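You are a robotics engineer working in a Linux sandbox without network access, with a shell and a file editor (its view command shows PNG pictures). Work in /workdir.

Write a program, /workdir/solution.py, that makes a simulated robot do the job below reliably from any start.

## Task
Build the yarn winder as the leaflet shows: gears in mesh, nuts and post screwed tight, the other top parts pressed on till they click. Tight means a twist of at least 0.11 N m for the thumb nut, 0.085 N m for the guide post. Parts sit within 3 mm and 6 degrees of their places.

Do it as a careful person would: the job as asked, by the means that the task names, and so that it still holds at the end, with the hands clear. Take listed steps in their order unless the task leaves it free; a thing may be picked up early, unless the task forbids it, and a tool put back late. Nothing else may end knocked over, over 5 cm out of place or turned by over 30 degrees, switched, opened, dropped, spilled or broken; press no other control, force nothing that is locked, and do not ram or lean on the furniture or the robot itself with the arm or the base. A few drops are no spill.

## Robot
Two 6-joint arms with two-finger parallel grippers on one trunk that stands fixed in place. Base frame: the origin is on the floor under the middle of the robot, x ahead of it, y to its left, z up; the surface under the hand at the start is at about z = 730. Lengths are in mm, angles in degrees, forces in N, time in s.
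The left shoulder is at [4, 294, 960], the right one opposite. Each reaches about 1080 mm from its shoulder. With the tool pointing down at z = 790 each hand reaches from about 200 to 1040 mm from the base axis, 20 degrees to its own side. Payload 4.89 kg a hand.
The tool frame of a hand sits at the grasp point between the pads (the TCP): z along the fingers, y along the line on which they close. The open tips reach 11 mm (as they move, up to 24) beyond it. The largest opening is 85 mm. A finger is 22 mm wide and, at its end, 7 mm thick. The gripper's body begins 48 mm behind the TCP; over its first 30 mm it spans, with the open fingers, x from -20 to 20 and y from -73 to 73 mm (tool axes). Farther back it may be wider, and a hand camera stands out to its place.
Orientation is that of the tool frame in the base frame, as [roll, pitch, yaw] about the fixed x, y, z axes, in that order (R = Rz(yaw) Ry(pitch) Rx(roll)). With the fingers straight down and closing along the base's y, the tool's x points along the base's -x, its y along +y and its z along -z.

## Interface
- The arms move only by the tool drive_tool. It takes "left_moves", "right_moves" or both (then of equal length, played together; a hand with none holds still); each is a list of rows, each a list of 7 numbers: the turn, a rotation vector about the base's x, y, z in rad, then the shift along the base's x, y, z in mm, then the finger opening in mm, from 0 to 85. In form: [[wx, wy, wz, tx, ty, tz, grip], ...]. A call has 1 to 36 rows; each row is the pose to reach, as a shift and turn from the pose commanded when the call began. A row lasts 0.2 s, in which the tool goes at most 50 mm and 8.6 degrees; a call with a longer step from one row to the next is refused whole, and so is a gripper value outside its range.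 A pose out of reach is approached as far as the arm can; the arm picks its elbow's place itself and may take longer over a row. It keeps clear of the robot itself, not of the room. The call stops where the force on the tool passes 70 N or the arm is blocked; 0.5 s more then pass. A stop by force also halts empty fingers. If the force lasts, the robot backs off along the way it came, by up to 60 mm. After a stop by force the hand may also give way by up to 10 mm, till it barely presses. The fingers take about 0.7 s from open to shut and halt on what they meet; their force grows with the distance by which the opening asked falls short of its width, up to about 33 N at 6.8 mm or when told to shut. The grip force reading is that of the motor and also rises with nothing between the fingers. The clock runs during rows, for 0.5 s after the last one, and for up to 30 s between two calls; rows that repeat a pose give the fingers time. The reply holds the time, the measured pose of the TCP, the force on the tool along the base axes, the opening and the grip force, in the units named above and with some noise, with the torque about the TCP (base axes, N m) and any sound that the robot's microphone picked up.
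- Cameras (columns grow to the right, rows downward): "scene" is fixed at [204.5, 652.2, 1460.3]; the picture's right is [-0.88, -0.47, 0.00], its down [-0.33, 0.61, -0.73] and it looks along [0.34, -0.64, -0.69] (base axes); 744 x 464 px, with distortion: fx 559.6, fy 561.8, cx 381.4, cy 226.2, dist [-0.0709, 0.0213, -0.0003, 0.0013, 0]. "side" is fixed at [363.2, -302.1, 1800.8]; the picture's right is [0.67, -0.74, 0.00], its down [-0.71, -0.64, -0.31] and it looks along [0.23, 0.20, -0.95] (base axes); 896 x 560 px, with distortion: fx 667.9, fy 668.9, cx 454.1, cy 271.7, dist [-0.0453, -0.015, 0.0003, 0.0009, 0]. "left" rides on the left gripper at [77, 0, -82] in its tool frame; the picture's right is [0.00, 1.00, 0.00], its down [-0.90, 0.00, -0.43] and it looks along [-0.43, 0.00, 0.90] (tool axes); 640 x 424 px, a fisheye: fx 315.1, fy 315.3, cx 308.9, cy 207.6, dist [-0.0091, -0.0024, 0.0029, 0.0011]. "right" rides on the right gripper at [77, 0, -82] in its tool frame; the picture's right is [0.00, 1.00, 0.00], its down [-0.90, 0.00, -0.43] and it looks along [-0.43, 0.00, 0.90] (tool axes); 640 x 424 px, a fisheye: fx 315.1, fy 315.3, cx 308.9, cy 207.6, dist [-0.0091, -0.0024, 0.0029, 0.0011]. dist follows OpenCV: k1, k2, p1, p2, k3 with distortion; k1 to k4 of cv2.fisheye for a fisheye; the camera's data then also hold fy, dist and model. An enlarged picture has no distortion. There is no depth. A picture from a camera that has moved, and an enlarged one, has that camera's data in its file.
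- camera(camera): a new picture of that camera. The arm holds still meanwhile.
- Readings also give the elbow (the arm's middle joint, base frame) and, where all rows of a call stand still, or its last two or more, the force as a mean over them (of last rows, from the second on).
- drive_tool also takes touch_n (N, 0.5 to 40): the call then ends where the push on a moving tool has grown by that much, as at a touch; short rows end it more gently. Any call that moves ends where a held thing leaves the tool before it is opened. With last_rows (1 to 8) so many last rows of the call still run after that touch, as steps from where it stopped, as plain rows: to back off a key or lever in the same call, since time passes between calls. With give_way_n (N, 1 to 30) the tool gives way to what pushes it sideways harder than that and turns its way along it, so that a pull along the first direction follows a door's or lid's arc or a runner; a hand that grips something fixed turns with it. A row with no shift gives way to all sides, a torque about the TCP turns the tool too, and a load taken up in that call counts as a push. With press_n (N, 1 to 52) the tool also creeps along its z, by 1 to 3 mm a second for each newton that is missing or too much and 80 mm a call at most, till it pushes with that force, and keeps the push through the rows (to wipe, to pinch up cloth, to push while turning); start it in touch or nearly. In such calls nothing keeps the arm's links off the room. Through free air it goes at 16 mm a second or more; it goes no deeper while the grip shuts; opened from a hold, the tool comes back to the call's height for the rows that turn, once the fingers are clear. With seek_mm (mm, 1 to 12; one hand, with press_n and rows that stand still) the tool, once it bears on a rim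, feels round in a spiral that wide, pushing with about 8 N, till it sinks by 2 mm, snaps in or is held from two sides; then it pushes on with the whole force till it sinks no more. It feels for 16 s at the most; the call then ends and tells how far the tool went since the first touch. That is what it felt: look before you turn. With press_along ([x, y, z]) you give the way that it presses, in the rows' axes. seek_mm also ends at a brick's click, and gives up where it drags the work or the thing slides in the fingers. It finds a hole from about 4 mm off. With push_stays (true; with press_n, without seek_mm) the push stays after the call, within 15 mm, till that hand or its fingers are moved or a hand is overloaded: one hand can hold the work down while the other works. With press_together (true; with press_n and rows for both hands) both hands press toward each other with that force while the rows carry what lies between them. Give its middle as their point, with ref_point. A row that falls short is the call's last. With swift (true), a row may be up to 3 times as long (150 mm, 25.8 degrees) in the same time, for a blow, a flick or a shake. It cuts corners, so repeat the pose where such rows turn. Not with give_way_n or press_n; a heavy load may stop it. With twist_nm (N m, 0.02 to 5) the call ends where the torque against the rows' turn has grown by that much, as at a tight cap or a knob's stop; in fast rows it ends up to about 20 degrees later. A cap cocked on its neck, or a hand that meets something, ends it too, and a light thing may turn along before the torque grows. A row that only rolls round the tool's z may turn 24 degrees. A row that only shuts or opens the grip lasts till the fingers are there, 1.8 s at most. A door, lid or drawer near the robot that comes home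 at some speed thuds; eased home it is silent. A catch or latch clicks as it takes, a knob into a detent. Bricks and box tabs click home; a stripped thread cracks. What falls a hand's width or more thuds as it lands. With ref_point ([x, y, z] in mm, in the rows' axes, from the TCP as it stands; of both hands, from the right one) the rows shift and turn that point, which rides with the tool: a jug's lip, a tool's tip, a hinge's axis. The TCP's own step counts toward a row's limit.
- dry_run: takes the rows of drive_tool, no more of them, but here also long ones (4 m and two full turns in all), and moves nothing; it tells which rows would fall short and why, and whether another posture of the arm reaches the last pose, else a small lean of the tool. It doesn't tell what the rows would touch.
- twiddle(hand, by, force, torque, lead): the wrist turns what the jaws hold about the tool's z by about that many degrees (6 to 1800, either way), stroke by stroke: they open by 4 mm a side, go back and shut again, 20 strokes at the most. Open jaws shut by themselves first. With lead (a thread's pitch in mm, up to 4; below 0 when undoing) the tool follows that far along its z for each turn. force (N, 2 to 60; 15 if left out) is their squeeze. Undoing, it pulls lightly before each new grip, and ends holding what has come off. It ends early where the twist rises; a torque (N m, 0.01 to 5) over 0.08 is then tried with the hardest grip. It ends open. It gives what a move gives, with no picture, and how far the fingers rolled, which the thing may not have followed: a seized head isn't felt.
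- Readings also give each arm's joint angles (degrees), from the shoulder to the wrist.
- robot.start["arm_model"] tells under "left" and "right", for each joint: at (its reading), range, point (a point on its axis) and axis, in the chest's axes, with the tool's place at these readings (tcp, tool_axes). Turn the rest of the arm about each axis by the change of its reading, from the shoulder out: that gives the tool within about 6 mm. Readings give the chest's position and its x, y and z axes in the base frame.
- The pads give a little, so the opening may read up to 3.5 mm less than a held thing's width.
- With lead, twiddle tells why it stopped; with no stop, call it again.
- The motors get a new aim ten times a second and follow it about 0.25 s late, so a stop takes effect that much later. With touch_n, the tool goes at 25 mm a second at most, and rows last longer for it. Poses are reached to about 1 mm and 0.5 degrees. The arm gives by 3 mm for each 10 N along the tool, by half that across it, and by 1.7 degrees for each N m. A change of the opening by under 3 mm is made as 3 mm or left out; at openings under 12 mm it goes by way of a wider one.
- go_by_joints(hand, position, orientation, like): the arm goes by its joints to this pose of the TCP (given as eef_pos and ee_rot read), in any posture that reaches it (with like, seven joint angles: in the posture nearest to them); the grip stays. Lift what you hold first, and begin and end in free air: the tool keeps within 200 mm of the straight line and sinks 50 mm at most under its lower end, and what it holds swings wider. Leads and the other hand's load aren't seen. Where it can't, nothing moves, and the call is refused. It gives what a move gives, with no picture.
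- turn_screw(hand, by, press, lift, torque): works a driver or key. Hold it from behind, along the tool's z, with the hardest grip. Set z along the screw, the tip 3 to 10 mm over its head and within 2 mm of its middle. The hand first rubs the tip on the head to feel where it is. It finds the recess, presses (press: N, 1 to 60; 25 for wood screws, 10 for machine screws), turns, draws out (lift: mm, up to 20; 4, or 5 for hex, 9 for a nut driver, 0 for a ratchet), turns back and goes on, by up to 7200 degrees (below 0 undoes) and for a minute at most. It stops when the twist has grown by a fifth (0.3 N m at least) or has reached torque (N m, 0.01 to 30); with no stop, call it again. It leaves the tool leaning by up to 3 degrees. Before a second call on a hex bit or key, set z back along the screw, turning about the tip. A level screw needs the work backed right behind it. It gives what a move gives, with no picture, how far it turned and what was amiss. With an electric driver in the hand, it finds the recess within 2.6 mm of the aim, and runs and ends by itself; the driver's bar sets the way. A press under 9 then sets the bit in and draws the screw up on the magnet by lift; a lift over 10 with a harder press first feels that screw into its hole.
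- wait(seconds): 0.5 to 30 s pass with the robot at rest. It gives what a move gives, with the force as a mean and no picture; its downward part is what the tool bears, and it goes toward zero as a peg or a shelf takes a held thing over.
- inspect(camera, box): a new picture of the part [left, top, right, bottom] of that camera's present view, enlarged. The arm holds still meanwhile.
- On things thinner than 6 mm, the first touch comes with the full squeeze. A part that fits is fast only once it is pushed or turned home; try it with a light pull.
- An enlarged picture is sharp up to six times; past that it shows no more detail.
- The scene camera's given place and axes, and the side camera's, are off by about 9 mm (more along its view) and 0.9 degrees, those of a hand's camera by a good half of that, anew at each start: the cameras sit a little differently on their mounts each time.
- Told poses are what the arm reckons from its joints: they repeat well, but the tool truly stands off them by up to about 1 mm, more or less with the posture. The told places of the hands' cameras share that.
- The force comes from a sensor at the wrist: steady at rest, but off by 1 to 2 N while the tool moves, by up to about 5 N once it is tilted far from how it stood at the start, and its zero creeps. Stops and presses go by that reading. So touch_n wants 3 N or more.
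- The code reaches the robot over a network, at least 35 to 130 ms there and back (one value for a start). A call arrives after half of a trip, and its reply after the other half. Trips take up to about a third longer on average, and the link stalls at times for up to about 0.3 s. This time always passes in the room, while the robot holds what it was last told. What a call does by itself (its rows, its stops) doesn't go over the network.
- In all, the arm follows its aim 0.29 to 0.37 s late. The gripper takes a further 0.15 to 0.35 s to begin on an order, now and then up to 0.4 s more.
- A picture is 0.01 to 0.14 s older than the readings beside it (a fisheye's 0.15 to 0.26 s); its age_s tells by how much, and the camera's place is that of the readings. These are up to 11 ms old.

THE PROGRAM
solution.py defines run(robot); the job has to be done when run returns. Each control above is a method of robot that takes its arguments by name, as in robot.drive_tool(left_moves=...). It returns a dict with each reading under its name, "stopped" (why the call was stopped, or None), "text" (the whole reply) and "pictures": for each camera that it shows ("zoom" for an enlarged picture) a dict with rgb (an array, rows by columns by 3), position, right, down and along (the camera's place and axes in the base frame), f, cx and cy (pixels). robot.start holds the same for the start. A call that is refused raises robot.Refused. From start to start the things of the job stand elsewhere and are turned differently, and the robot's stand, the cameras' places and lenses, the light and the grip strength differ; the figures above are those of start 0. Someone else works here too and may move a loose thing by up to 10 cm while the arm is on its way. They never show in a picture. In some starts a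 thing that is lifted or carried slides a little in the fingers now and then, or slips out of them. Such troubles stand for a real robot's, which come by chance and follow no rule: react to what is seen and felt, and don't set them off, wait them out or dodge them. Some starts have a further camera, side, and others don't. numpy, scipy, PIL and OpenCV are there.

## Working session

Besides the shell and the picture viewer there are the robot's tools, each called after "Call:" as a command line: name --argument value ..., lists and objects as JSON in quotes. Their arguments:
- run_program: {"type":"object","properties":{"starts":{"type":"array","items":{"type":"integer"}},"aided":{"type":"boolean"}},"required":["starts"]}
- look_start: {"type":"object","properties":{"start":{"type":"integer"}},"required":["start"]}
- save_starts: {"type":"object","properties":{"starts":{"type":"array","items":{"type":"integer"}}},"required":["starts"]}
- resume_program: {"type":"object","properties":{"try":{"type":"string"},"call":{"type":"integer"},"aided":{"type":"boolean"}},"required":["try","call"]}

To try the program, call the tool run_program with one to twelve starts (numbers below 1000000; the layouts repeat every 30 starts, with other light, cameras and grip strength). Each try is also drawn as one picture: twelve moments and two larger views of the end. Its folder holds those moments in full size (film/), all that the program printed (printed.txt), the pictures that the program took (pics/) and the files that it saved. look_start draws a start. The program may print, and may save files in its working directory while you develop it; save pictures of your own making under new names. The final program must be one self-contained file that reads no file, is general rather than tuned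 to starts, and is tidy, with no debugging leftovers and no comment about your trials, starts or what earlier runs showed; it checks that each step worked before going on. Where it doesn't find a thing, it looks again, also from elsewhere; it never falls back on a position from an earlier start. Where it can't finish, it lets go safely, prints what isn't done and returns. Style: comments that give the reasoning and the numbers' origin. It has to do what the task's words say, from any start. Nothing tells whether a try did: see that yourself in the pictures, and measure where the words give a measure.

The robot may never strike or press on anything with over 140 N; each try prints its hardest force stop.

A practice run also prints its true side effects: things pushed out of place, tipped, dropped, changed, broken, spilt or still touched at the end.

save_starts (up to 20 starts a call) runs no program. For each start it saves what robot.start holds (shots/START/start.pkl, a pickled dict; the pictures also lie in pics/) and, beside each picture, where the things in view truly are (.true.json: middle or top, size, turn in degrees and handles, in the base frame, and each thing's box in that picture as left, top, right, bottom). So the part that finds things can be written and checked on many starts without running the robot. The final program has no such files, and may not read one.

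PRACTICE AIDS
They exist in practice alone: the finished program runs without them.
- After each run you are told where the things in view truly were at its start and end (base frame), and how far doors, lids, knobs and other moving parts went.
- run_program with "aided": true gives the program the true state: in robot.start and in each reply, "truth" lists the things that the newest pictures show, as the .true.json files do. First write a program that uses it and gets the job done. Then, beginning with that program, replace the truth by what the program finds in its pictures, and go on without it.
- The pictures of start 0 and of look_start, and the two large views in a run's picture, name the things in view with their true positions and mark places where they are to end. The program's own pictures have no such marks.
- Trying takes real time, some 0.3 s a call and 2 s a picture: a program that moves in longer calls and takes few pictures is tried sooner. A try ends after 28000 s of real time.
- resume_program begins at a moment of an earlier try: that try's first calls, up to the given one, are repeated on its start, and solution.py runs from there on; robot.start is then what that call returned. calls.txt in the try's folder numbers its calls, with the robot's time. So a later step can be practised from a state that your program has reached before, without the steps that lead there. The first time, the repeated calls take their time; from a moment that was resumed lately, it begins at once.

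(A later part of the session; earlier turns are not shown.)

```bash
cd /workdir && cat dev/src/80_build.py
```

```text
# ---------------------------------------------------------------------------------------------
# The job
# ---------------------------------------------------------------------------------------------
class Step:
    """One part's place on the base; heights are those of its underside over the base's top.

    seat: where it is home. entry: where it meets its pin, by default that pin's tip.
    rest: how far over the seat its thread or catch stops it. short: how far over it the hand stops.
    yaw: its turn, where that matters. torque: for a screwed part. click: for a pressed one."""

    def __init__(self, kind, pin, seat, entry=None, rest=0, short=0, yaw=None, torque=None, click=False):
        self.kind, self.pin, self.place = kind, pin, np.r_[PINS[pin][:2], seat]
        self.length = (entry or PINS[pin][2]) - seat        # of its way down the pin
        self.rest, self.short, self.yaw, self.torque, self.click = rest + short, short, yaw, torque, click
        self.name = f"{kind.name} on the {pin}"

    def poses(self, base):
        """All the poses of the part that are right."""
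        if self.yaw is None:
            return [base @ Pose(self.place, turn(Z, a)) for a in range(0, 360, 15)]
        return twins(self.kind, base @ Pose(self.place, turn(Z, self.yaw)))


# The leaflet's steps in its order. It shows the crank pointing outward, which puts a tooth of the
# large gear on the line of the axles; the middle gear then needs a gap there, and the small a tooth.
# The seats follow from the parts' heights and from the shoulders on the axles.
STEPS = [Step(SPACER, "right axle", 0), Step(SPACER, "middle axle", 0),
         Step(SPACER, "tall axle", 0, short=9),         # the palm would meet the axle's tip
         Step(SMALL, "tall axle", 10, yaw=-90), Step(MIDDLE, "middle axle", 10, yaw=-80),
         Step(LARGE, "right axle", 10, yaw=-90),
         Step(NUT, "middle axle", 33.3, rest=6, torque=0.11), Step(NUT, "right axle", 33.3, rest=6, torque=0.11),
         Step(PLATTER, "tall axle", 50, rest=2, click=True),
         Step(NUT, "tall axle", 67.5, rest=6, torque=0.11),
         Step(POST, "front stud", 0, rest=4, torque=0.085),
         Step(SPOOL, "rear pin", 0, rest=3, click=True),
         Step(EYE, "front stud", 71, 81, rest=3, yaw=90, click=True),
         Step(CONE, "tall axle", 54, 80, rest=3, click=True),
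         Step(HANDLE, "crank pin", 20, rest=3, click=True)]

# Where the survey's pictures are taken from: the tool's place in the base's frame, and its pitch.
STATIONS = {"left": [(-190, 50, 15), (-190, 310, 15), (60, 340, 0)],
            "right": [(-190, -260, 15), (60, -280, 0), (60, 10, 0)]}
ATTEMPTS = 12       # setbacks that one step may meet before the job is given up


class Builder:
    def __init__(self, robot):
        self.arms = [Arm(robot, "left"), Arm(robot, "right")]
        self.bench = None
        self.lost = []          # parts that have gone from where they were last known
        self.chance = np.random.default_rng(0)
        self.spread = 0.0       # how far the places to look from are varied, once a look has failed

    def other(self, arm):
        return self.arms[arm is self.arms[0]]

    def planner(self, arm, *apart):
        return Planner(self.bench, arm, self.other(arm), *apart, arm.held)

    # -- Moving ---------------------------------------------------------------------------------
    def park(self, arm):
        if np.linalg.norm(arm.tool.p - arm.park.p) > 5:
            self.travel(arm, arm.park)

    def travel(self, arm, goal):
        """Move the hand to a pose by a free way. Before the survey all poses lie high over the table."""
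        corners = [goal]
        if self.bench:
            load = placed(arm.hold, Thing(arm.held.kind, Pose([0, 0, 0])).balls()) if arm.held else None
            corners = self.planner(arm).route(arm.tool, goal, arm.opening, load)
        if corners is None:
            raise Setback("there is no free way for the hand")
        if arm.move(*corners):
            raise Setback(f"the hand was stopped on its way: {arm.reply['stopped']}")

    def go(self, arm, goal):
        self.park(self.other(arm))
        self.travel(arm, goal)

    def effort(self, arm, pose):
        return np.linalg.norm(arm.tool.p - pose.p) / 1000 + np.linalg.norm(arm.tool.R - pose.R) / 10

    # -- Getting to know the bench --------------------------------------------------------------
    def elsewhere(self):
        """A shift for a place to look from: aside, back or up, never toward the leaflet."""
        x, y, z = self.chance.uniform(-1, 1, 3) * self.spread
        return np.array([-abs(x), y, abs(z) / 2])

    def find_winder(self):
        """The base's rough pose, from where the left hand is or else from places along the table."""
        arm = self.arms[0]
        for y in (None, -100, 100, -250, 250):
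            if y is not None:
                self.go(arm, Pose([520, y, 1080] + self.elsewhere(), turn(Y, 15) @ DOWN))
            base = find_base(arm.look())
            if base:
                return base
        raise Setback("the winder's base isn't to be seen")

    def calibrate(self, arm, base):
        centre, views = base @ [-15, 10, 0], []
        inward = unit((SHOULDER * [1, arm.side, 1] - centre) * [1, 1, 0])
        for yaw, pitch, distance, shift in CALIBRATION:
            aim = centre + shift * Y + self.elsewhere() / 2
            poses = [aimed(aim + back * inward, distance, yaw, pitch) for back in (0, 40, 80, 120)]
            for pose in [pose for pose in poses if posture(arm.side, pose)][:1]:
                self.go(arm, pose)
                views.append(arm.look(centre, 175))
        mount, base, scatter, count = solve_mount(views, base)
        print("cal", arm.name, (CAMERA.inv() @ mount).p.round(1), base.p.round(1), round(heading(base.R[:, 0]), 2), round(scatter, 2), count)  # dev
        if scatter > 0.5 or count < 14:
            raise Setback(f"the {arm.name} camera's pictures of the base don't agree")
        arm.mount, arm.base = mount, base

    def overview(self, arm):
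        views = []
        for x, y, pitch in STATIONS[arm.name]:
            place = arm.base @ [x, y, 290] + self.elsewhere()
            poses = [Pose(place - back * X, turn(Y, pitch - back / 10) @ DOWN) for back in (0, 50, 100, 150)]
            for pose in [pose for pose in poses if posture(arm.side, pose)][:1]:
                self.go(arm, pose)
                views.append(arm.look())
        return views

    def survey(self):
        """Calibrate both cameras on the base, and find the leaflet, the table's edges and the parts."""
        base, views = self.find_winder(), []
        for arm in self.arms:
            if arm.base is None:
                self.calibrate(arm, base)
            views += self.overview(arm)
        base = self.arms[0].base
        leaflet = find_leaflet(views[-1], base) or find_leaflet(views[0], base)
        if leaflet is None:
            raise Setback("the leaflet isn't to be seen")
        unbounded = Bench(base, leaflet, 2000, 2000)
        edges = [table_edge(views, base, way, unbounded.room[:3] + unbounded.winder) for way in (-Y, -X)]
        self.bench = Bench(base, leaflet, *edges)
        self.bench.note_strangers(self.bench.take_stock(views))
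        print("stock", edges, [k.name for k in KINDS if self.bench.missing(k)], [(t.kind.name, t.middle.round().tolist(), bool(t.upright)) for t in self.bench.things])  # dev

    def viewpoint(self, point, distance):
        """Bring an open hand to where its camera looks down on a point; gives the arm."""
        options, screens = [], self.bench.room + self.bench.fixed()
        for arm in self.arms:
            planner = self.planner(arm)
            for yaw, pitch in itertools.product(range(-150, 181, 30), (20, 5, -10, -22)):
                pose = aimed(point, distance, yaw, pitch)
                if not behind(point[None] + 5 * Z, (pose @ CAMERA).p, screens, 8)[0]:
                    cost = planner.cost([pose], 85) + abs(pitch - 20) / 25 + self.effort(arm, pose)
                    options.append((cost + self.chance.uniform(0, self.spread / 50), arm, pose))
        cost, arm, pose = min(options, key=lambda item: item[0], default=(np.inf, None, None))
        if cost == np.inf:
            raise Setback("there is no place to look from")
        self.go(arm, pose)
        if arm.asked < 85:
            arm.jaws(85)
        return arm

    def lose(self, thing, why):
        """Strike a part from the stock, so that it will be looked for."""
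        self.bench.things.remove(thing)
        self.lost.append(thing)
        raise Setback(f"the {thing.kind.name} {why}")

    def locate(self, arm, thing):
        """Measure a loose part from where the hand is."""
        kind, before = thing.kind, thing.pose
        view = arm.look(thing.middle, max(kind.radius, kind.height / 2) + 24)
        hidden = self.bench.fixed() + self.bench.room
        pose = fit_resting(view, kind, np.r_[thing.middle[:2], arm.table], 14, hidden)
        score = likeness(view, kind, pose, hidden) or 0
        print("locate", kind.name, arm.name, (pose @ kind.shape.middle).round(1), round(score, 2), TRUTH(kind, pose))  # dev
        if score < 0.3:
            DEBUG(view, kind.shape, pose, "lost")  # dev
            self.lose(thing, "isn't where it was")
        thing.pose = min(twins(kind, pose), key=lambda twin: np.linalg.norm(twin.R - before.R))
        change, sight = thing.middle - before @ kind.shape.middle, unit(thing.middle - view.cam.p) * [1, 1, 0]
        if not thing.upright and np.linalg.norm(change) < 5:
            # The more a view slants, the less it tells of distance: there the earlier look stands.
            thing.pose = thing.pose + -(change @ sight) * sight

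    def look_for(self, kind, near):
        """Find a part again: first round the place where it was, then all over the table."""
        for arm in self.arms:
            arm.jaws(85)
        with contextlib.suppress(Setback):
            self.bench.take_stock([self.viewpoint(np.r_[near[:2], self.bench.table + 110], 240).look()])
        if self.bench.missing(kind):
            views = [view for arm in self.arms for view in self.overview(arm)]
            self.bench.things = [thing for thing in self.bench.things if thing.mounted]
            self.bench.strangers = []
            self.bench.note_strangers(self.bench.take_stock(views))
        print("looked for", kind.name, [k.name for k in KINDS if self.bench.missing(k)], [t.middle.round().tolist() for t in self.bench.things if t.kind is kind])  # dev

    # -- Choosing what to do with a part --------------------------------------------------------
    def seating(self, planner, step, hold, width):
        """The cheapest (cost, pose of the part) in which a hand that holds it so can seat it."""
        options = []
        for pose in step.poses(planner.arm.base):
            tool = pose @ hold.inv()
            key = round(heading(tool.R[:, 0]) / 3)
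            if key not in planner.known:
                rises = np.linspace(step.short, step.length + 8, 4)
                planner.known[key] = planner.cost([tool + rise * Z for rise in rises], width + 10)
            options.append((planner.known[key], pose))
        return min(options, key=lambda item: item[0])

    def plan_mount(self, thing, step):
        """(cost, arm, grasp, pose) to put an upright part straight on its place, or None."""
        options = []
        for arm in self.arms:
            planner = self.planner(arm, thing)
            for cost, grasp in planner.grasps(thing.kind, thing.pose, ways_to_hold(thing, "mount")[0]):
                more, pose = self.seating(planner, step, grasp.hold, grasp.width)
                turning = np.linalg.norm((pose @ grasp.hold.inv()).R - grasp.tool.R) / 10
                options.append((cost + more + turning + self.effort(arm, grasp.hover), arm, grasp, pose))
        return min((o for o in options if o[0] < np.inf), key=lambda item: item[0], default=None)

    def plan_move(self, thing, purpose, useful):
        """(cost, arm, grasp, pose) to set a part down where `useful` says that it can go on from."""
        ends = twins(thing.kind, thing.pose) if thing.kind.even and purpose == "stand" else [thing.pose]
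        for ways in ways_to_hold(thing, purpose):
            options = []
            for arm, pose in itertools.product(self.arms, ends):
                planner = self.planner(arm, thing)
                options += [(cost + 3 * (grasp.tool.axis[2] + 1) + self.effort(arm, grasp.hover), planner, grasp)
                            for cost, grasp in planner.grasps(thing.kind, pose, ways)]
            for cost, planner, grasp in sorted(options, key=lambda item: item[0])[:6]:
                for place in planner.free_places((thing.middle + self.bench.base.p) / 2)[:12]:
                    start = Pose(place) if purpose == "stand" else thing.pose + (place - thing.middle) * [1, 1, 0]
                    targets = [start.turned(turn(Z, yaw), place) for yaw in range(0, 360, 20)]
                    rated = [(planner.setting_down(grasp, target), target) for target in targets]
                    for more, target in sorted(rated, key=lambda item: item[0])[:8]:
                        if more < 6 and useful(target):
                            return cost + more, planner.arm, grasp, target
        return None

    def plan(self, thing, step):
        """The next move that brings a part nearer to its place: its purpose, arm, grasp and goal.

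        An upright part is mounted, a lying one is first stood up on the table, and one that
        can't be taken as that needs is first shifted to a better place."""
        def from_there(planning):
            def useful(pose):
                now, thing.pose = thing.pose, pose
                plan = planning()
                thing.pose = now
                return plan is not None and plan[0] < 7
            return useful

        def mount():
            return self.plan_mount(thing, step)

        def stand():
            return self.plan_move(thing, "stand", from_there(mount))

        purpose, direct = ("mount", mount) if thing.upright else ("stand", stand)
        plan = direct()
        if plan is None:
            purpose, plan = "shift", self.plan_move(thing, "shift", from_there(direct))
        if plan is None:
            self.lose(thing, "can't be taken where it lies")
        return purpose, *plan[1:]

    # -- Handling -------------------------------------------------------------------------------
    def approach(self, thing, step):
        """Bring a hand to just short of a part and measure the part from there; gives the plan."""
        if not (thing.upright and thing.kind.even):
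            self.locate(self.viewpoint(thing.middle, 215), thing)
        for _ in range(3):
            purpose, arm, planned, goal = self.plan(thing, step)
            print("plan", purpose, arm.name, tuple(planned.way), round(planned.opening), goal.p.round())  # dev
            thing.pose = planned.tool @ planned.hold
            arm.jaws(planned.opening)
            self.go(arm, planned.hover)
            self.locate(arm, thing)
            for _, grasp in self.planner(arm, thing).grasps(thing.kind, thing.pose, [planned.way]):
                if np.linalg.norm(grasp.tool.p - planned.tool.p) < 8 and np.linalg.norm(grasp.tool.R - planned.tool.R) < 0.3:
                    return purpose, arm, grasp, goal
        raise Setback(f"the {thing.kind.name} isn't seen the same way twice")

    def pick_up(self, arm, thing, grasp):
        if arm.asked != grasp.opening:
            arm.jaws(grasp.opening)
        arm.move(grasp.hover, grasp.tool + -30 * grasp.tool.axis, settle=0)
        if arm.move(grasp.tool, touch_n=6) and np.linalg.norm(arm.tool.p - grasp.tool.p) > 2.5:
            arm.move(grasp.hover)
            raise Setback(f"the fingers met something on their way to the {thing.kind.name}")
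        reached = arm.tool
        gripped = arm.shut_on(grasp.width)
        print("grip", round(arm.opening, 1), round(grasp.width, 1), arm.reply[arm.name + "_gripper_force"], (reached.p - grasp.tool.p).round(1), arm.reply[arm.name + "_wrist_force"])  # dev
        if not gripped:
            arm.jaws(grasp.opening)
            arm.move(grasp.hover)
            raise Setback(f"the jaws didn't shut on the {thing.kind.name}")
        # The pads centre the part between them; else it sits as it lay.
        hold = reached.inv() @ thing.pose
        arm.held, arm.hold = thing, hold + (grasp.hold.p[1] - hold.p[1]) * Y
        arm.move(arm.tool + 14 * Z)
        self.check_hold(arm)

    def check_hold(self, arm):
        """See how the part sits in the jaws now, as it may have slid or be gone; gives whether it is seen."""
        thing, kind = arm.held, arm.held.kind
        if arm.width - arm.opening > 4:
            thing.pose, arm.held = arm.tool @ arm.hold, None
            self.lose(thing, "slipped from the fingers")
        view = arm.look(arm.tool @ arm.hold @ kind.shape.middle, max(kind.radius, kind.height / 2) + 14)
        pose, support = fit_held(view, kind, view.tool @ arm.hold)
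        HOLD(arm, view, pose, support)  # dev
        if support < 0.25:
            return False
        # Across the pads their own centring is surer than the picture.
        arm.hold = view.tool.inv() @ pose
        arm.hold = arm.hold + -(arm.hold @ kind.shape.middle)[1] * Y
        return True

    def set_down(self, arm, goal):
        """Put the held part on the table in this pose."""
        thing = arm.held
        self.go(arm, (goal + 20 * Z) @ arm.hold.inv())
        self.check_hold(arm)
        tool = goal @ arm.hold.inv()
        arm.move(tool + 14 * Z, settle=0)
        arm.move(tool + -10 * Z, step=3, touch_n=3.5)
        print("set down", (arm.tool.p - tool.p).round(1), arm.reply["stopped"] is not None, arm.reply[arm.name + "_wrist_force"])  # dev
        thing.pose, arm.held = goal, None
        arm.jaws(arm.width + 14)
        arm.move(arm.tool + -BACK * arm.tool.axis)

    # -- Putting together -----------------------------------------------------------------------
    def put_on(self, arm, step, goal):
        """Bring the held part over its pin and lower it as far as it goes under a light push."""
        above = goal + (step.length + 8) * Z
        self.go(arm, above @ arm.hold.inv())
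        for attempt in range(3):
            if not self.check_hold(arm):
                raise Setback(f"the {step.kind.name} sits askew in the fingers")
            arm.sounds.clear()
            arm.move(above @ arm.hold.inv())
            if self.lower(arm, step, goal, 3 + 2 * attempt):
                return
            arm.move(arm.tool + (step.length + 8 - arm.height_over(goal)) * Z, touch_n=25)
            arm.move(above @ arm.hold.inv())
        raise Setback(f"the {step.kind.name} doesn't go onto its pin")

    def lower(self, arm, step, goal, seek):
        """Lower the held part along its pin, feeling for the way where it sticks; gives whether it is down."""
        arm.move(arm.tool + (step.short - 3 - arm.height_over(goal)) * Z, step=4, touch_n=6)
        for attempt in range(3):
            left = arm.height_over(goal)
            print("put on", step.name, arm.name, (goal.inv() @ arm.tool @ arm.hold).p.round(2), arm.reply["stopped"], arm.reply[arm.name + "_wrist_force"])  # dev
            if left < step.rest + 1.8 or attempt == 2 or arm.width - arm.opening > 4:
                break
            if isinstance(step.kind.shape, Gear) and left < 12:
                # It stands tooth on tooth: rocked by a third of a tooth each way, it drops in.
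                angles = 120 / step.kind.shape.teeth * np.sin(np.linspace(0, 2 * np.pi, 25))
                arm.drive([arm.tool.turned(turn(Z, a), goal.p) for a in angles], press_n=5, press_along=[0, 0, -1])
            else:
                arm.drive([arm.tool] * 2, press_n=8, press_along=[0, 0, -1], seek_mm=seek)
        return left < step.rest + 1.8 and arm.width - arm.opening < 4

    def centre(self, arm, step, goal, left):
        """Stand the open hand upright round a part that is on its pin, `left` over its seat."""
        width, height = step.kind.grip
        if arm.asked < width + 6:
            arm.jaws(width + 10)
        arm.move(Pose(goal @ ((left + height + fingertip(width)) * Z), upright(arm.tool.R)), touch_n=8)
        arm.hold = arm.tool.inv() @ (goal + left * Z)

    def screw(self, arm, step, goal):
        """Turn the part down till it is tight; gives whether it is. The hand ends open."""
        left = arm.height_over(goal)
        if angle_between(arm.tool.axis, -Z) > 1.5 or np.linalg.norm((arm.tool.p - goal.p)[:2]) > 1.2:
            self.centre(arm, step, goal, left)
        for _ in range(6):
            # 1.6 times the twist asked for, as the sensor is noisy; the pitch of M6 is 1 mm.
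            reply = arm.call("twiddle", hand=arm.name, by=1800, lead=1.0, torque=1.6 * step.torque)
            arm.asked = arm.opening
            print("twiddle", (goal.inv() @ arm.tool @ arm.hold).p.round(2), reply["fingers rolled"], reply["stopped"], np.degrees(lean_and_yaw(arm.tool.R)[0]).round(1))  # dev
            if "torque asked" in (reply["stopped"] or ""):
                return True
            left = max(0.0, left - abs(reply["fingers rolled"]) / 360)
            self.centre(arm, step, goal, left)
        return False

    def press(self, arm, forces):
        """Press down with these forces in turn until the part clicks; gives whether it has."""
        for force in forces:
            if "snap" not in arm.sounds:
                arm.drive([arm.tool] * 8, press_n=force, press_along=[0, 0, -1])
                print("press", force, arm.tool.p.round(2), arm.reply["stopped"], arm.reply[arm.name + "_wrist_force"])  # dev
        return "snap" in arm.sounds

    def push(self, arm, step, goal):
        """Press on the part's top with the fingertips, which can't slip as the pads do."""
        kind, start = step.kind, arm.tool
        arm.jaws(max(0, 2 * kind.shape.radii[-1] - 14))         # the 7 mm tips end at its rim
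        top = Pose(goal @ ((kind.height + fingertip(arm.asked)) * Z), upright(arm.tool.R))
        arm.move(top + 12 * Z)
        arm.move(top + -2 * Z, step=3, touch_n=5)
        clicked = self.press(arm, (20, 27, 34, 40))             # push fits take 30 N at the most
        arm.move(start)
        arm.jaws(kind.grip[0] + 10)
        return clicked

    def seen_height(self, arm, step, goal):
        """How far over its seat the picture shows a part on its pin; None if it isn't clear."""
        kind = step.kind
        view = arm.look(goal @ kind.shape.middle, max(kind.radius, kind.height / 2) + 16)
        pose, support = fit_mounted(view, kind, goal, min(step.length, 16), self.bench.fixed())
        print("seen", step.name, (goal.inv() @ pose).p.round(2), round(heading((goal.inv() @ pose).R[:, 0]), 1), round(support, 2), TRUTH(kind, pose))  # dev
        DEBUG(view, kind.shape, pose, "seen")  # dev
        return pose.p[2] - goal.p[2] if support > 0.25 else None

    def fasten(self, arm, step, goal):
        """Screw or press the part home, let go of it, and see that it is down."""
        thing, kind = arm.held, step.kind
        for _ in range(3):
            # The pads begin to slip along a part at 20 N.
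            fast = self.screw(arm, step, goal) if step.torque else not step.click or self.press(arm, (14, 19))
            thing.pose, arm.held = goal, None
            arm.jaws(kind.grip[0] + 10)
            arm.move(Pose([*arm.tool.p[:2], goal.p[2] + max(kind.height, step.length) + 42], arm.tool.R))
            if step.click and not fast:
                fast = self.push(arm, step, goal)
            left = self.seen_height(arm, step, goal)
            if fast and (left is None or left < 2.5):
                thing.mounted = True
                return
            self.centre(arm, step, goal, max(step.short, step.rest if left is None else left))
            if not arm.shut_on(kind.grip[0]):
                arm.jaws(kind.grip[0] + 10)
                arm.move(arm.tool + (max(kind.height, step.length) + 20) * Z)
                self.lose(thing, "isn't on its pin")
            arm.held = thing
            self.lower(arm, step, goal, 2)
        arm.held, thing.mounted = None, True
        arm.jaws(kind.grip[0] + 10)
        arm.move(arm.tool + (max(kind.height, step.length) + 20) * Z)
        raise Failure(f"the {kind.name} is on its pin, but doesn't go home")

    def follow_crank(self, step):
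        """The handle's step with the crank pin where it is now: work on the axles turns the gears."""
        gear = next(thing for thing in self.bench.things if thing.kind is LARGE)
        arm = self.viewpoint(gear.middle + 36 * Z, 180)
        view = arm.look(gear.middle, 62)
        gear.pose = refine(view, LARGE.shape, find_crank(view, gear.pose, 3), motions([X, Y], [3 * Z]), 1.0)[0]
        DEBUG(view, LARGE.shape, gear.pose, "crank")  # dev
        step = copy.copy(step)
        step.place = PINS["right axle"] * [1, 1, 0] + arm.base.R.T @ gear.pose.R @ CRANK + step.place[2] * Z
        print("crank", round(heading(gear.pose.R[:, 0]), 1), step.place.round(1), TRUTH(LARGE, gear.pose))  # dev
        return step

    def wind_back(self, arm, goal):
        """With the handle on its pin, turn the crank outward again; gives the handle's new goal."""
        axle, start = arm.base @ PINS["right axle"], arm.tool
        crank = (goal.p - axle) * [1, 1, 0]
        angle = wrap(heading(arm.base @ PINS["crank pin"] - axle) - heading(crank))
        if abs(angle) > 2:
            angles = np.r_[np.linspace(0, angle, 3 + int(abs(angle) / 6))[1:], angle]
            arm.drive([start + (turn(Z, a) @ crank - crank) for a in angles], touch_n=10)
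            print("wound", round(angle, 1), arm.reply["stopped"], arm.reply[arm.name + "_wrist_force"])  # dev
        return goal + (arm.tool.p - start.p) * [1, 1, 0]

    def mount(self, step):
        """Carry out one step of the leaflet."""
        if step.pin == "crank pin":
            step = self.follow_crank(step)
        if not self.bench.loose(step.kind):
            self.look_for(step.kind, self.bench.base.p)
        if not self.bench.loose(step.kind):
            raise Setback(f"no {step.kind.name} is to be seen")
        thing = min(self.bench.loose(step.kind), key=lambda thing: np.linalg.norm(thing.middle - self.bench.base.p))
        for _ in range(5):
            purpose, arm, grasp, goal = self.approach(thing, step)
            self.pick_up(arm, thing, grasp)
            if purpose == "mount":
                self.put_on(arm, step, goal)
                CHECKPOINT(self, "put")  # dev
                return self.fasten(arm, step, self.wind_back(arm, goal) if step.pin == "crank pin" else goal)
            self.set_down(arm, goal)
        raise Setback(f"the {step.kind.name} doesn't stay standing")

    # -- Setbacks -------------------------------------------------------------------------------
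    def free_hands(self):
        """Put back what a hand still holds where it was taken from."""
        for arm in self.arms:
            if arm.held:
                arm.jaws(arm.asked)
                self.check_hold(arm)
                self.set_down(arm, arm.held.pose)

    def persist(self, action, *arguments):
        """Do something; after a setback free the hands, find what is lost and try again."""
        self.spread = 0.0
        for attempt in range(ATTEMPTS):
            try:
                self.free_hands()
                while self.lost:
                    thing = self.lost.pop()
                    self.look_for(thing.kind, thing.middle)
                return action(*arguments)
            except Setback as setback:
                print("SETBACK", setback)  # dev
                self.spread, reason = min(80.0, 25.0 * attempt), str(setback)
        raise Failure(reason)

    def withdraw(self):
        """Leave the hands empty and well clear of the winder."""
        with contextlib.suppress(Setback):
            self.free_hands()
        for arm in self.arms:
            with contextlib.suppress(Setback):
                if self.bench and not arm.held:
                    self.park(arm)


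def run(robot):
    builder, left = Builder(robot), list(STEPS)
    try:
        builder.persist(builder.survey)
        CHECKPOINT(builder, "survey")  # dev
        while left:
            builder.persist(builder.mount, left[0])
            CHECKPOINT(builder, left[0].name)  # dev
            left.pop(0)
        print("The yarn winder is built.")
    except Failure as failure:
        print(f"Stopped because {failure}. Not done: {', '.join(step.name for step in left)}.")
    builder.withdraw()
```

```bash
cd /workdir && cat dev/src/10_geom.py dev/src/20_shapes.py
```

```text
import collections
import contextlib
import copy
import functools
import itertools

import cv2
import numpy as np
from scipy.optimize import least_squares
from scipy.spatial.transform import Rotation

# ---------------------------------------------------------------------------------------------
# Geometry. Lengths are in mm, angles in degrees, and all is in the robot's base frame.
# ---------------------------------------------------------------------------------------------
X, Y, Z = np.eye(3)
DOWN = np.diag([-1.0, 1.0, -1.0])       # tool axes with the fingers straight down


def spin(vector):
    """Rotation matrix of a rotation vector in rad."""
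    return cv2.Rodrigues(np.asarray(vector, float))[0]


def turn(axis, degrees):
    return spin(np.radians(degrees) * np.asarray(axis, float))


def unit(v):
    return v / np.maximum(np.linalg.norm(v, axis=-1, keepdims=True), 1e-9)


def heading(v):
    return float(np.degrees(np.arctan2(v[1], v[0])))


def bearing(degrees):
    return np.array([np.cos(np.radians(degrees)), np.sin(np.radians(degrees)), 0.0])


def wrap(degrees, period=360.0):
    return (degrees + period / 2) % period - period / 2


def angle_between(a, b):
    return float(np.degrees(np.arctan2(np.linalg.norm(np.cross(a, b)), np.dot(a, b))))


def swing(a, b):
    """Rotation vector of the shortest turn from direction a to direction b."""
    return unit(np.cross(a, b)) * np.radians(angle_between(a, b))


class Pose:
    """A frame: its origin p and its axes as the columns of R."""

    def __init__(self, p, R=None):
        self.p = np.array(p, float)
        self.R = np.eye(3) if R is None else R

    def __matmul__(self, other):
        if isinstance(other, Pose):
            return Pose(self.p + self.R @ other.p, self.R @ other.R)
        return self.p + np.asarray(other, float) @ self.R.T

    def __add__(self, shift):
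        return Pose(self.p + shift, self.R)

    def inv(self):
        return Pose(-self.p @ self.R, self.R.T)

    def turned(self, R, about=None):
        """This frame turned by R (base axes) about a point, by default its own origin."""
        about = self.p if about is None else about
        return Pose(about + R @ (self.p - about), R @ self.R)

    @property
    def axis(self):
        return self.R[:, 2]


def block(pose, low, high, rounded=0.0):
    """The box from low to high in the frame `pose`, its upright edges rounded, as one row."""
    low, high = np.array(low, float), np.array(high, float)
    return np.r_[pose @ ((low + high) / 2), pose.R.ravel(), (high - low) / 2, rounded]


def column(pose, radius, low, high):
    return block(pose, [-radius, -radius, low], [radius, radius, high], radius)


def behind(points, eye, blocks, margin):
    """Which points the blocks, grown by the margin, hide from the eye."""
    hidden = np.zeros(points.shape[:-1], bool)
    for row in blocks:
        R, half = row[3:12].reshape(3, 3), row[12:15] + margin
        start, ray = (eye - row[:3]) @ R, (points - eye) @ R + 1e-9
        a, b = (-half - start) / ray, (half - start) / ray
        enter, leave = np.minimum(a, b).max(-1), np.maximum(a, b).min(-1)
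        hidden |= (enter < leave) & (enter < 1) & (leave > 0)
    return hidden


# ---------------------------------------------------------------------------------------------
# The hand
# ---------------------------------------------------------------------------------------------
# The camera's nominal frame in the tool frame (right, down, along), from the robot's data sheet.
CAMERA = Pose([77, 0, -82], turn(Y, -25.5) @ turn(Z, 90))


def fingertip(opening):
    """How far the tips reach beyond the TCP: they swing on 57 mm links, from 11 (open) to 24."""
    return np.sqrt(57 ** 2 - (opening / 2 - 6) ** 2) - 33.2


# ---------------------------------------------------------------------------------------------
# Shapes
# ---------------------------------------------------------------------------------------------
def circle(radius, height, spacing):
    a = np.linspace(0, 2 * np.pi, max(16, int(2 * np.pi * radius / spacing)), endpoint=False)
    out = np.stack([np.cos(a), np.sin(a), 0 * a], 1)
    return out * radius + height * Z, np.cross(Z, out)


def line(a, b, spacing):
    a, b = np.asarray(a, float), np.asarray(b, float)
    n = max(1, int(np.linalg.norm(b - a) / spacing))
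    return a + (np.arange(n)[:, None] + 0.5) / n * (b - a), np.tile(unit(b - a), (n, 1))


def joined(curves):
    return np.vstack([c[0] for c in curves]), np.vstack([c[1] for c in curves])


class Turned:
    """A solid of revolution about z, from z = 0 up; `profile` lists (radius, height) outside.

    `rims` are the circles that show as edges, `extra` any further curves."""

    def __init__(self, profile, rims, spacing=1.5, extra=()):
        self.radii, self.heights = np.array(profile, float).T
        self.height, self.radius = self.heights[-1], self.radii.max()
        self.middle = self.height / 2 * Z
        self.spacing = spacing
        self.fixed = joined([circle(r, h, spacing) for r, h in rims] + list(extra))

    def radius_at(self, height):
        return np.interp(height, self.heights + 1e-6 * np.arange(len(self.heights)), self.radii, 0, 0)

    def blocks(self, points, eye):
        """Whether the solid lies between each point and the eye (both in its own frame)."""
        path = points[:, None] + unit(eye - points)[:, None] * np.geomspace(0.4, 120, 36)[:, None]
        inside = np.hypot(path[..., 0], path[..., 1]) < self.radius_at(path[..., 2]) - 0.1
        return inside.any(1)

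    def contour(self, eye):
        curves = [self.fixed]
        away, toward = np.hypot(eye[0], eye[1]), heading(eye)
        for r0, h0, r1, h1 in zip(self.radii, self.heights, self.radii[1:], self.heights[1:]):
            if h1 - h0 >= self.spacing and r0 > 0:
                # The two lines along which the eye's rays graze this cone.
                cosine = (r0 + (r1 - r0) * (eye[2] - h0) / (h1 - h0)) / max(away, 1e-6)
                for side in (-1, 1) if abs(cosine) < 1 else ():
                    out = bearing(toward + side * np.degrees(np.arccos(cosine)))
                    curves.append(line(r0 * out + h0 * Z, r1 * out + h1 * Z, self.spacing))
        points, tangents = joined(curves)
        seen = ~self.blocks(points, eye)
        return points[seen], tangents[seen]


def moved(curve, pose):
    return pose @ curve[0], curve[1] @ pose.R.T


class Gear(Turned):
    """A module-3 spur gear, 10 mm thick, with a tooth on its x axis and a hub on top."""

    def __init__(self, teeth, hub, rims, extra=()):
        self.teeth, pitch = teeth, 1.5 * teeth
        flank = np.array([[pitch - 4.5, 2.5, 10], [pitch - 0.1, 2.05, 10], [pitch + 2.3, 0.85, 10]])
        corners = np.vstack([flank * [1, -1, 1], flank[::-1]])
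        outline = np.vstack([corners @ turn(Z, 360 * k / teeth).T for k in range(teeth)])
        edges = [line(a, b, 1.5) for a, b in zip(outline, np.roll(outline, -1, 0))]
        super().__init__([(pitch - 4.6, 0), (pitch - 4.6, 10)] + hub, rims, extra=edges + list(extra))
        self.radius = pitch + 2.5

    def contour(self, eye):
        points, tangents = super().contour(eye)
        above = points[:, 2] > 9.9          # lower down the teeth break up the outline
        return points[above], tangents[above]


class Eye(Turned):
    """A cap with a ring of round wire on top; the ring is open along the x axis."""

    def __init__(self, profile, rims, height, ring, wire):
        super().__init__(profile, rims, 1.0)
        self.wire, self.core = wire, moved(circle(ring, 0, 0.8), Pose(height * Z, turn(Y, 90)))

    def contour(self, eye):
        core, tangents = self.core
        aside = self.wire * unit(np.cross(tangents, eye - core))
        wire, tangents = np.vstack([core + aside, core - aside]), np.vstack([tangents, tangents])
        seen = ~self.blocks(wire, eye)
        return joined([super().contour(eye), (wire[seen], tangents[seen])])


class Plate:
    """Edges that are all taken to be in view: the flat things that the parts lie beside."""

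    def __init__(self, curves):
        self.fixed, self.middle = joined(curves), np.zeros(3)

    def contour(self, eye):
        return self.fixed


def polygon(corners, spacing):
    return [line(a, b, spacing) for a, b in zip(corners, np.roll(corners, -1, 0))]


class Kind:
    """A kind of part. Its frame has z along its bore, and z = 0 at the face that goes on first.

    colour: its log_colour less the table's.
    grip: width of the jaws and height of the fingertips on it for a hold from above.
    side: the height on it for a hold while it lies on its side.
    rest: tilt of its axis and height of its middle while it lies so.
    even: it is the same either way up."""

    def __init__(self, name, shape, colour, grip, side=None, rest=None, even=False, count=1):
        self.name, self.shape, self.colour, self.count = name, shape, np.array(colour), count
        self.grip, self.side, self.rest, self.even = grip, side, rest, even
        self.height, self.radius = shape.height, shape.radius
        # A few stacked cylinders (radius, low, high) that enclose it.
        self.bulk = []
        for low in np.arange(0, self.height):
            radius = self.radius if isinstance(shape, Gear) and low < 10 else shape.radius_at(low + 0.5)
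            radius = max(radius, 9.3) if shape.radii[-1] == 0 else radius       # the eye's ring
            if self.bulk and abs(radius - self.bulk[-1][0]) < 4.2:
                self.bulk[-1] = max(radius, self.bulk[-1][0]), self.bulk[-1][1], low + 1
            else:
                self.bulk.append((radius, low, low + 1))
        self.surface = np.vstack([circle(radius, height, 9)[0] for radius, low, high in self.bulk
                                  for height in np.linspace(low, high, 2 + int((high - low) / 15))])


# The kit's measures were taken from calibrated close-ups of the parts, to about 0.1 mm.
CRANK = np.array([30.5, 0, 0])          # where the crank pin stands on the large gear
CRANK_PIN = Turned([(4, 10), (4, 28.3), (2.6, 30)], [(4, 10), (4, 28.3), (2.6, 30)], 0.7)
WHITE, BLACK = (0.28, 0.1, 0.03), (-0.8, 0.07, 0.08)
SPACER = Kind("spacer", Turned([(10.5, 0), (11, 0.5), (11, 9.5), (10.5, 10)],
                               [(11, 0.5), (11, 9.5), (4.3, 9.5), (4.85, 10), (4.3, 0.5)], 1.0),
              WHITE, (22, 2), 5, (90, 11), even=True, count=3)
NUT = Kind("thumb nut", Turned([(8, 0), (8, 2.5), (12, 2.5), (12, 12.5), (11.5, 13)],
                               [(12, 2.8), (11.55, 13), (3.3, 12.4), (3.9, 13)], 1.0),
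           (-0.22, 0.27, -0.61), (24, 7), 7.5, (90, 12), count=3)
SMALL = Kind("small gear", Gear(12, [(12, 10), (12, 39.5), (11.5, 40), (8, 40), (8, 47.8), (6.3, 50)],
                                [(12, 10), (12, 39.5), (8, 47.8), (6.3, 50), (4.85, 50)]),
             (-0.72, -0.28, 0.46), (24, 21), 28, (107, 16.5))
MIDDLE = Kind("middle gear", Gear(18, [(13, 10), (13, 21.5), (12.5, 22)],
                                  [(13, 10), (13, 21.5), (4.3, 21.5), (4.85, 22)]), (-0.31, 0.35, -0.9), (26, 12.5))
LARGE = Kind("large gear", Gear(30, [(14, 10), (14, 21.5), (13.5, 22)],
                                [(14, 10), (14, 21.5), (4.3, 21.5), (4.85, 22)],
                                [moved(circle(r, h, 0.7), Pose(CRANK)) for r, h in ((2.6, 30), (4, 28.3))]),
             (-0.53, 0.9, 0.02), (28, 12.5))
PLATTER = Kind("platter", Turned([(41, 0), (41, 4), (17.9, 4), (17.9, 14.4), (16.3, 16)],
                                 [(41, 0), (41, 4), (17.9, 4), (17.9, 14.4), (16.3, 16), (8.85, 16)], 2.0),
               BLACK, (35.8, 5.5))
POST = Kind("guide post", Turned([(10.5, 0), (11, 0.5), (11, 16), (9, 24), (9, 70.3), (8.3, 71), (4, 71),
                                  (4, 79), (2.4, 81)], [(11, 0.5), (11, 16), (8.9, 70.5), (2.4, 81)]),
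            (-0.08, 0.27, -0.23), (18, 40), 42, (92.1, 10.1))
SPOOL = Kind("tension spool", Turned([(11.4, 0), (12, 0.6), (12, 6), (8, 11), (8, 19), (12, 24), (12, 29.4),
                                      (11.4, 30)],
                                     [(12, 0.6), (12, 6), (8, 11), (8, 19), (12, 24), (12, 29.4), (3.4, 0),
                                      (3.4, 30)], 1.0),
             (-0.54, -0.41, -0.24), (24, 3), 13.7, (90, 12), even=True)
EYE = Kind("guide eye", Eye([(8.5, 0), (9, 0.5), (9, 16.5), (7.5, 18), (0, 18), (0, 35)],
                            [(9, 0.5), (8.7, 17.0)], 25.5, 8, 1.5),
           BLACK, (18, 4), 6.8, (98, 8.4))       # gripped low, or the pads pinch the wider ring
HANDLE = Kind("crank handle", Turned([(8.5, 0), (9, 0.5), (9, 21.5), (11.6, 34), (11.6, 48), (7, 54)],
                                     [(9, 0.5), (9, 21.5), (7, 54)]),
              (0.12, 0.2, -0.15), (23.2, 29), 39, (85.6, 11.0))
CONE = Kind("winding cone", Turned([(24.5, 0), (25, 1), (17.7, 83), (19.6, 86), (19.6, 88.5), (18.3, 90)],
                                   [(25, 0.5), (18.5, 0), (19.2, 89.3)], 2.5),
            WHITE, (39.2, 61), 55, (93.6, 22.3))
KINDS = [SPACER, NUT, SMALL, MIDDLE, LARGE, PLATTER, POST, SPOOL, EYE, HANDLE, CONE]

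# The winder's base. Its frame lies on its top face amid the four screws, y along the row of axles.
BASE_THICK = 20.0
BASE_LOW, BASE_HIGH = np.array([-64.0, -122.0]), np.array([64.0, 175.0])
SCREWS = np.array([[x, y, 0] for x in (-53, 53) for y in (-111.55, 111.55)])
SCREW = Turned([(4.75, 0), (3.9, 1.2)], [(4.75, 0), (3.9, 1.2)], 0.6)
PINS = {"right axle": np.array([0, -58.6, 43.5]), "middle axle": np.array([0, 14.35, 43.5]),    # their tips
        "tall axle": np.array([0, 60.15, 77.8]), "front stud": np.array([-30, 148.55, 12.8]),
        "rear pin": np.array([35, 148.55, 23.0]), "crank pin": np.array([0, -89.1, 40.0])}
BASE = Plate(polygon(np.array([[-64, -122, 0], [64, -122, 0], [64, 175, 0], [-64, 175, 0]]), 4.0)
             + [moved(circle(4.75, 0, 1.2), Pose(s)) for s in SCREWS])

# The leaflet's stand: a board that leans back by 30 degrees, on a flat foot behind it. Its frame
# lies on the table at the middle of the board's lower edge.
BOARD_WIDE, BOARD_LONG, FOOT_DEEP = 420.0, 303.0, 193.0
BOARD = Pose([0, 0, 3], turn(Y, 30))
LEAFLET = Plate([moved(c, BOARD) for c in polygon(
    np.array([[0, -1, 0], [0, 1, 0], [0, 1, 1], [0, -1, 1]]) * [1, BOARD_WIDE / 2, BOARD_LONG], 5.0)])
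```

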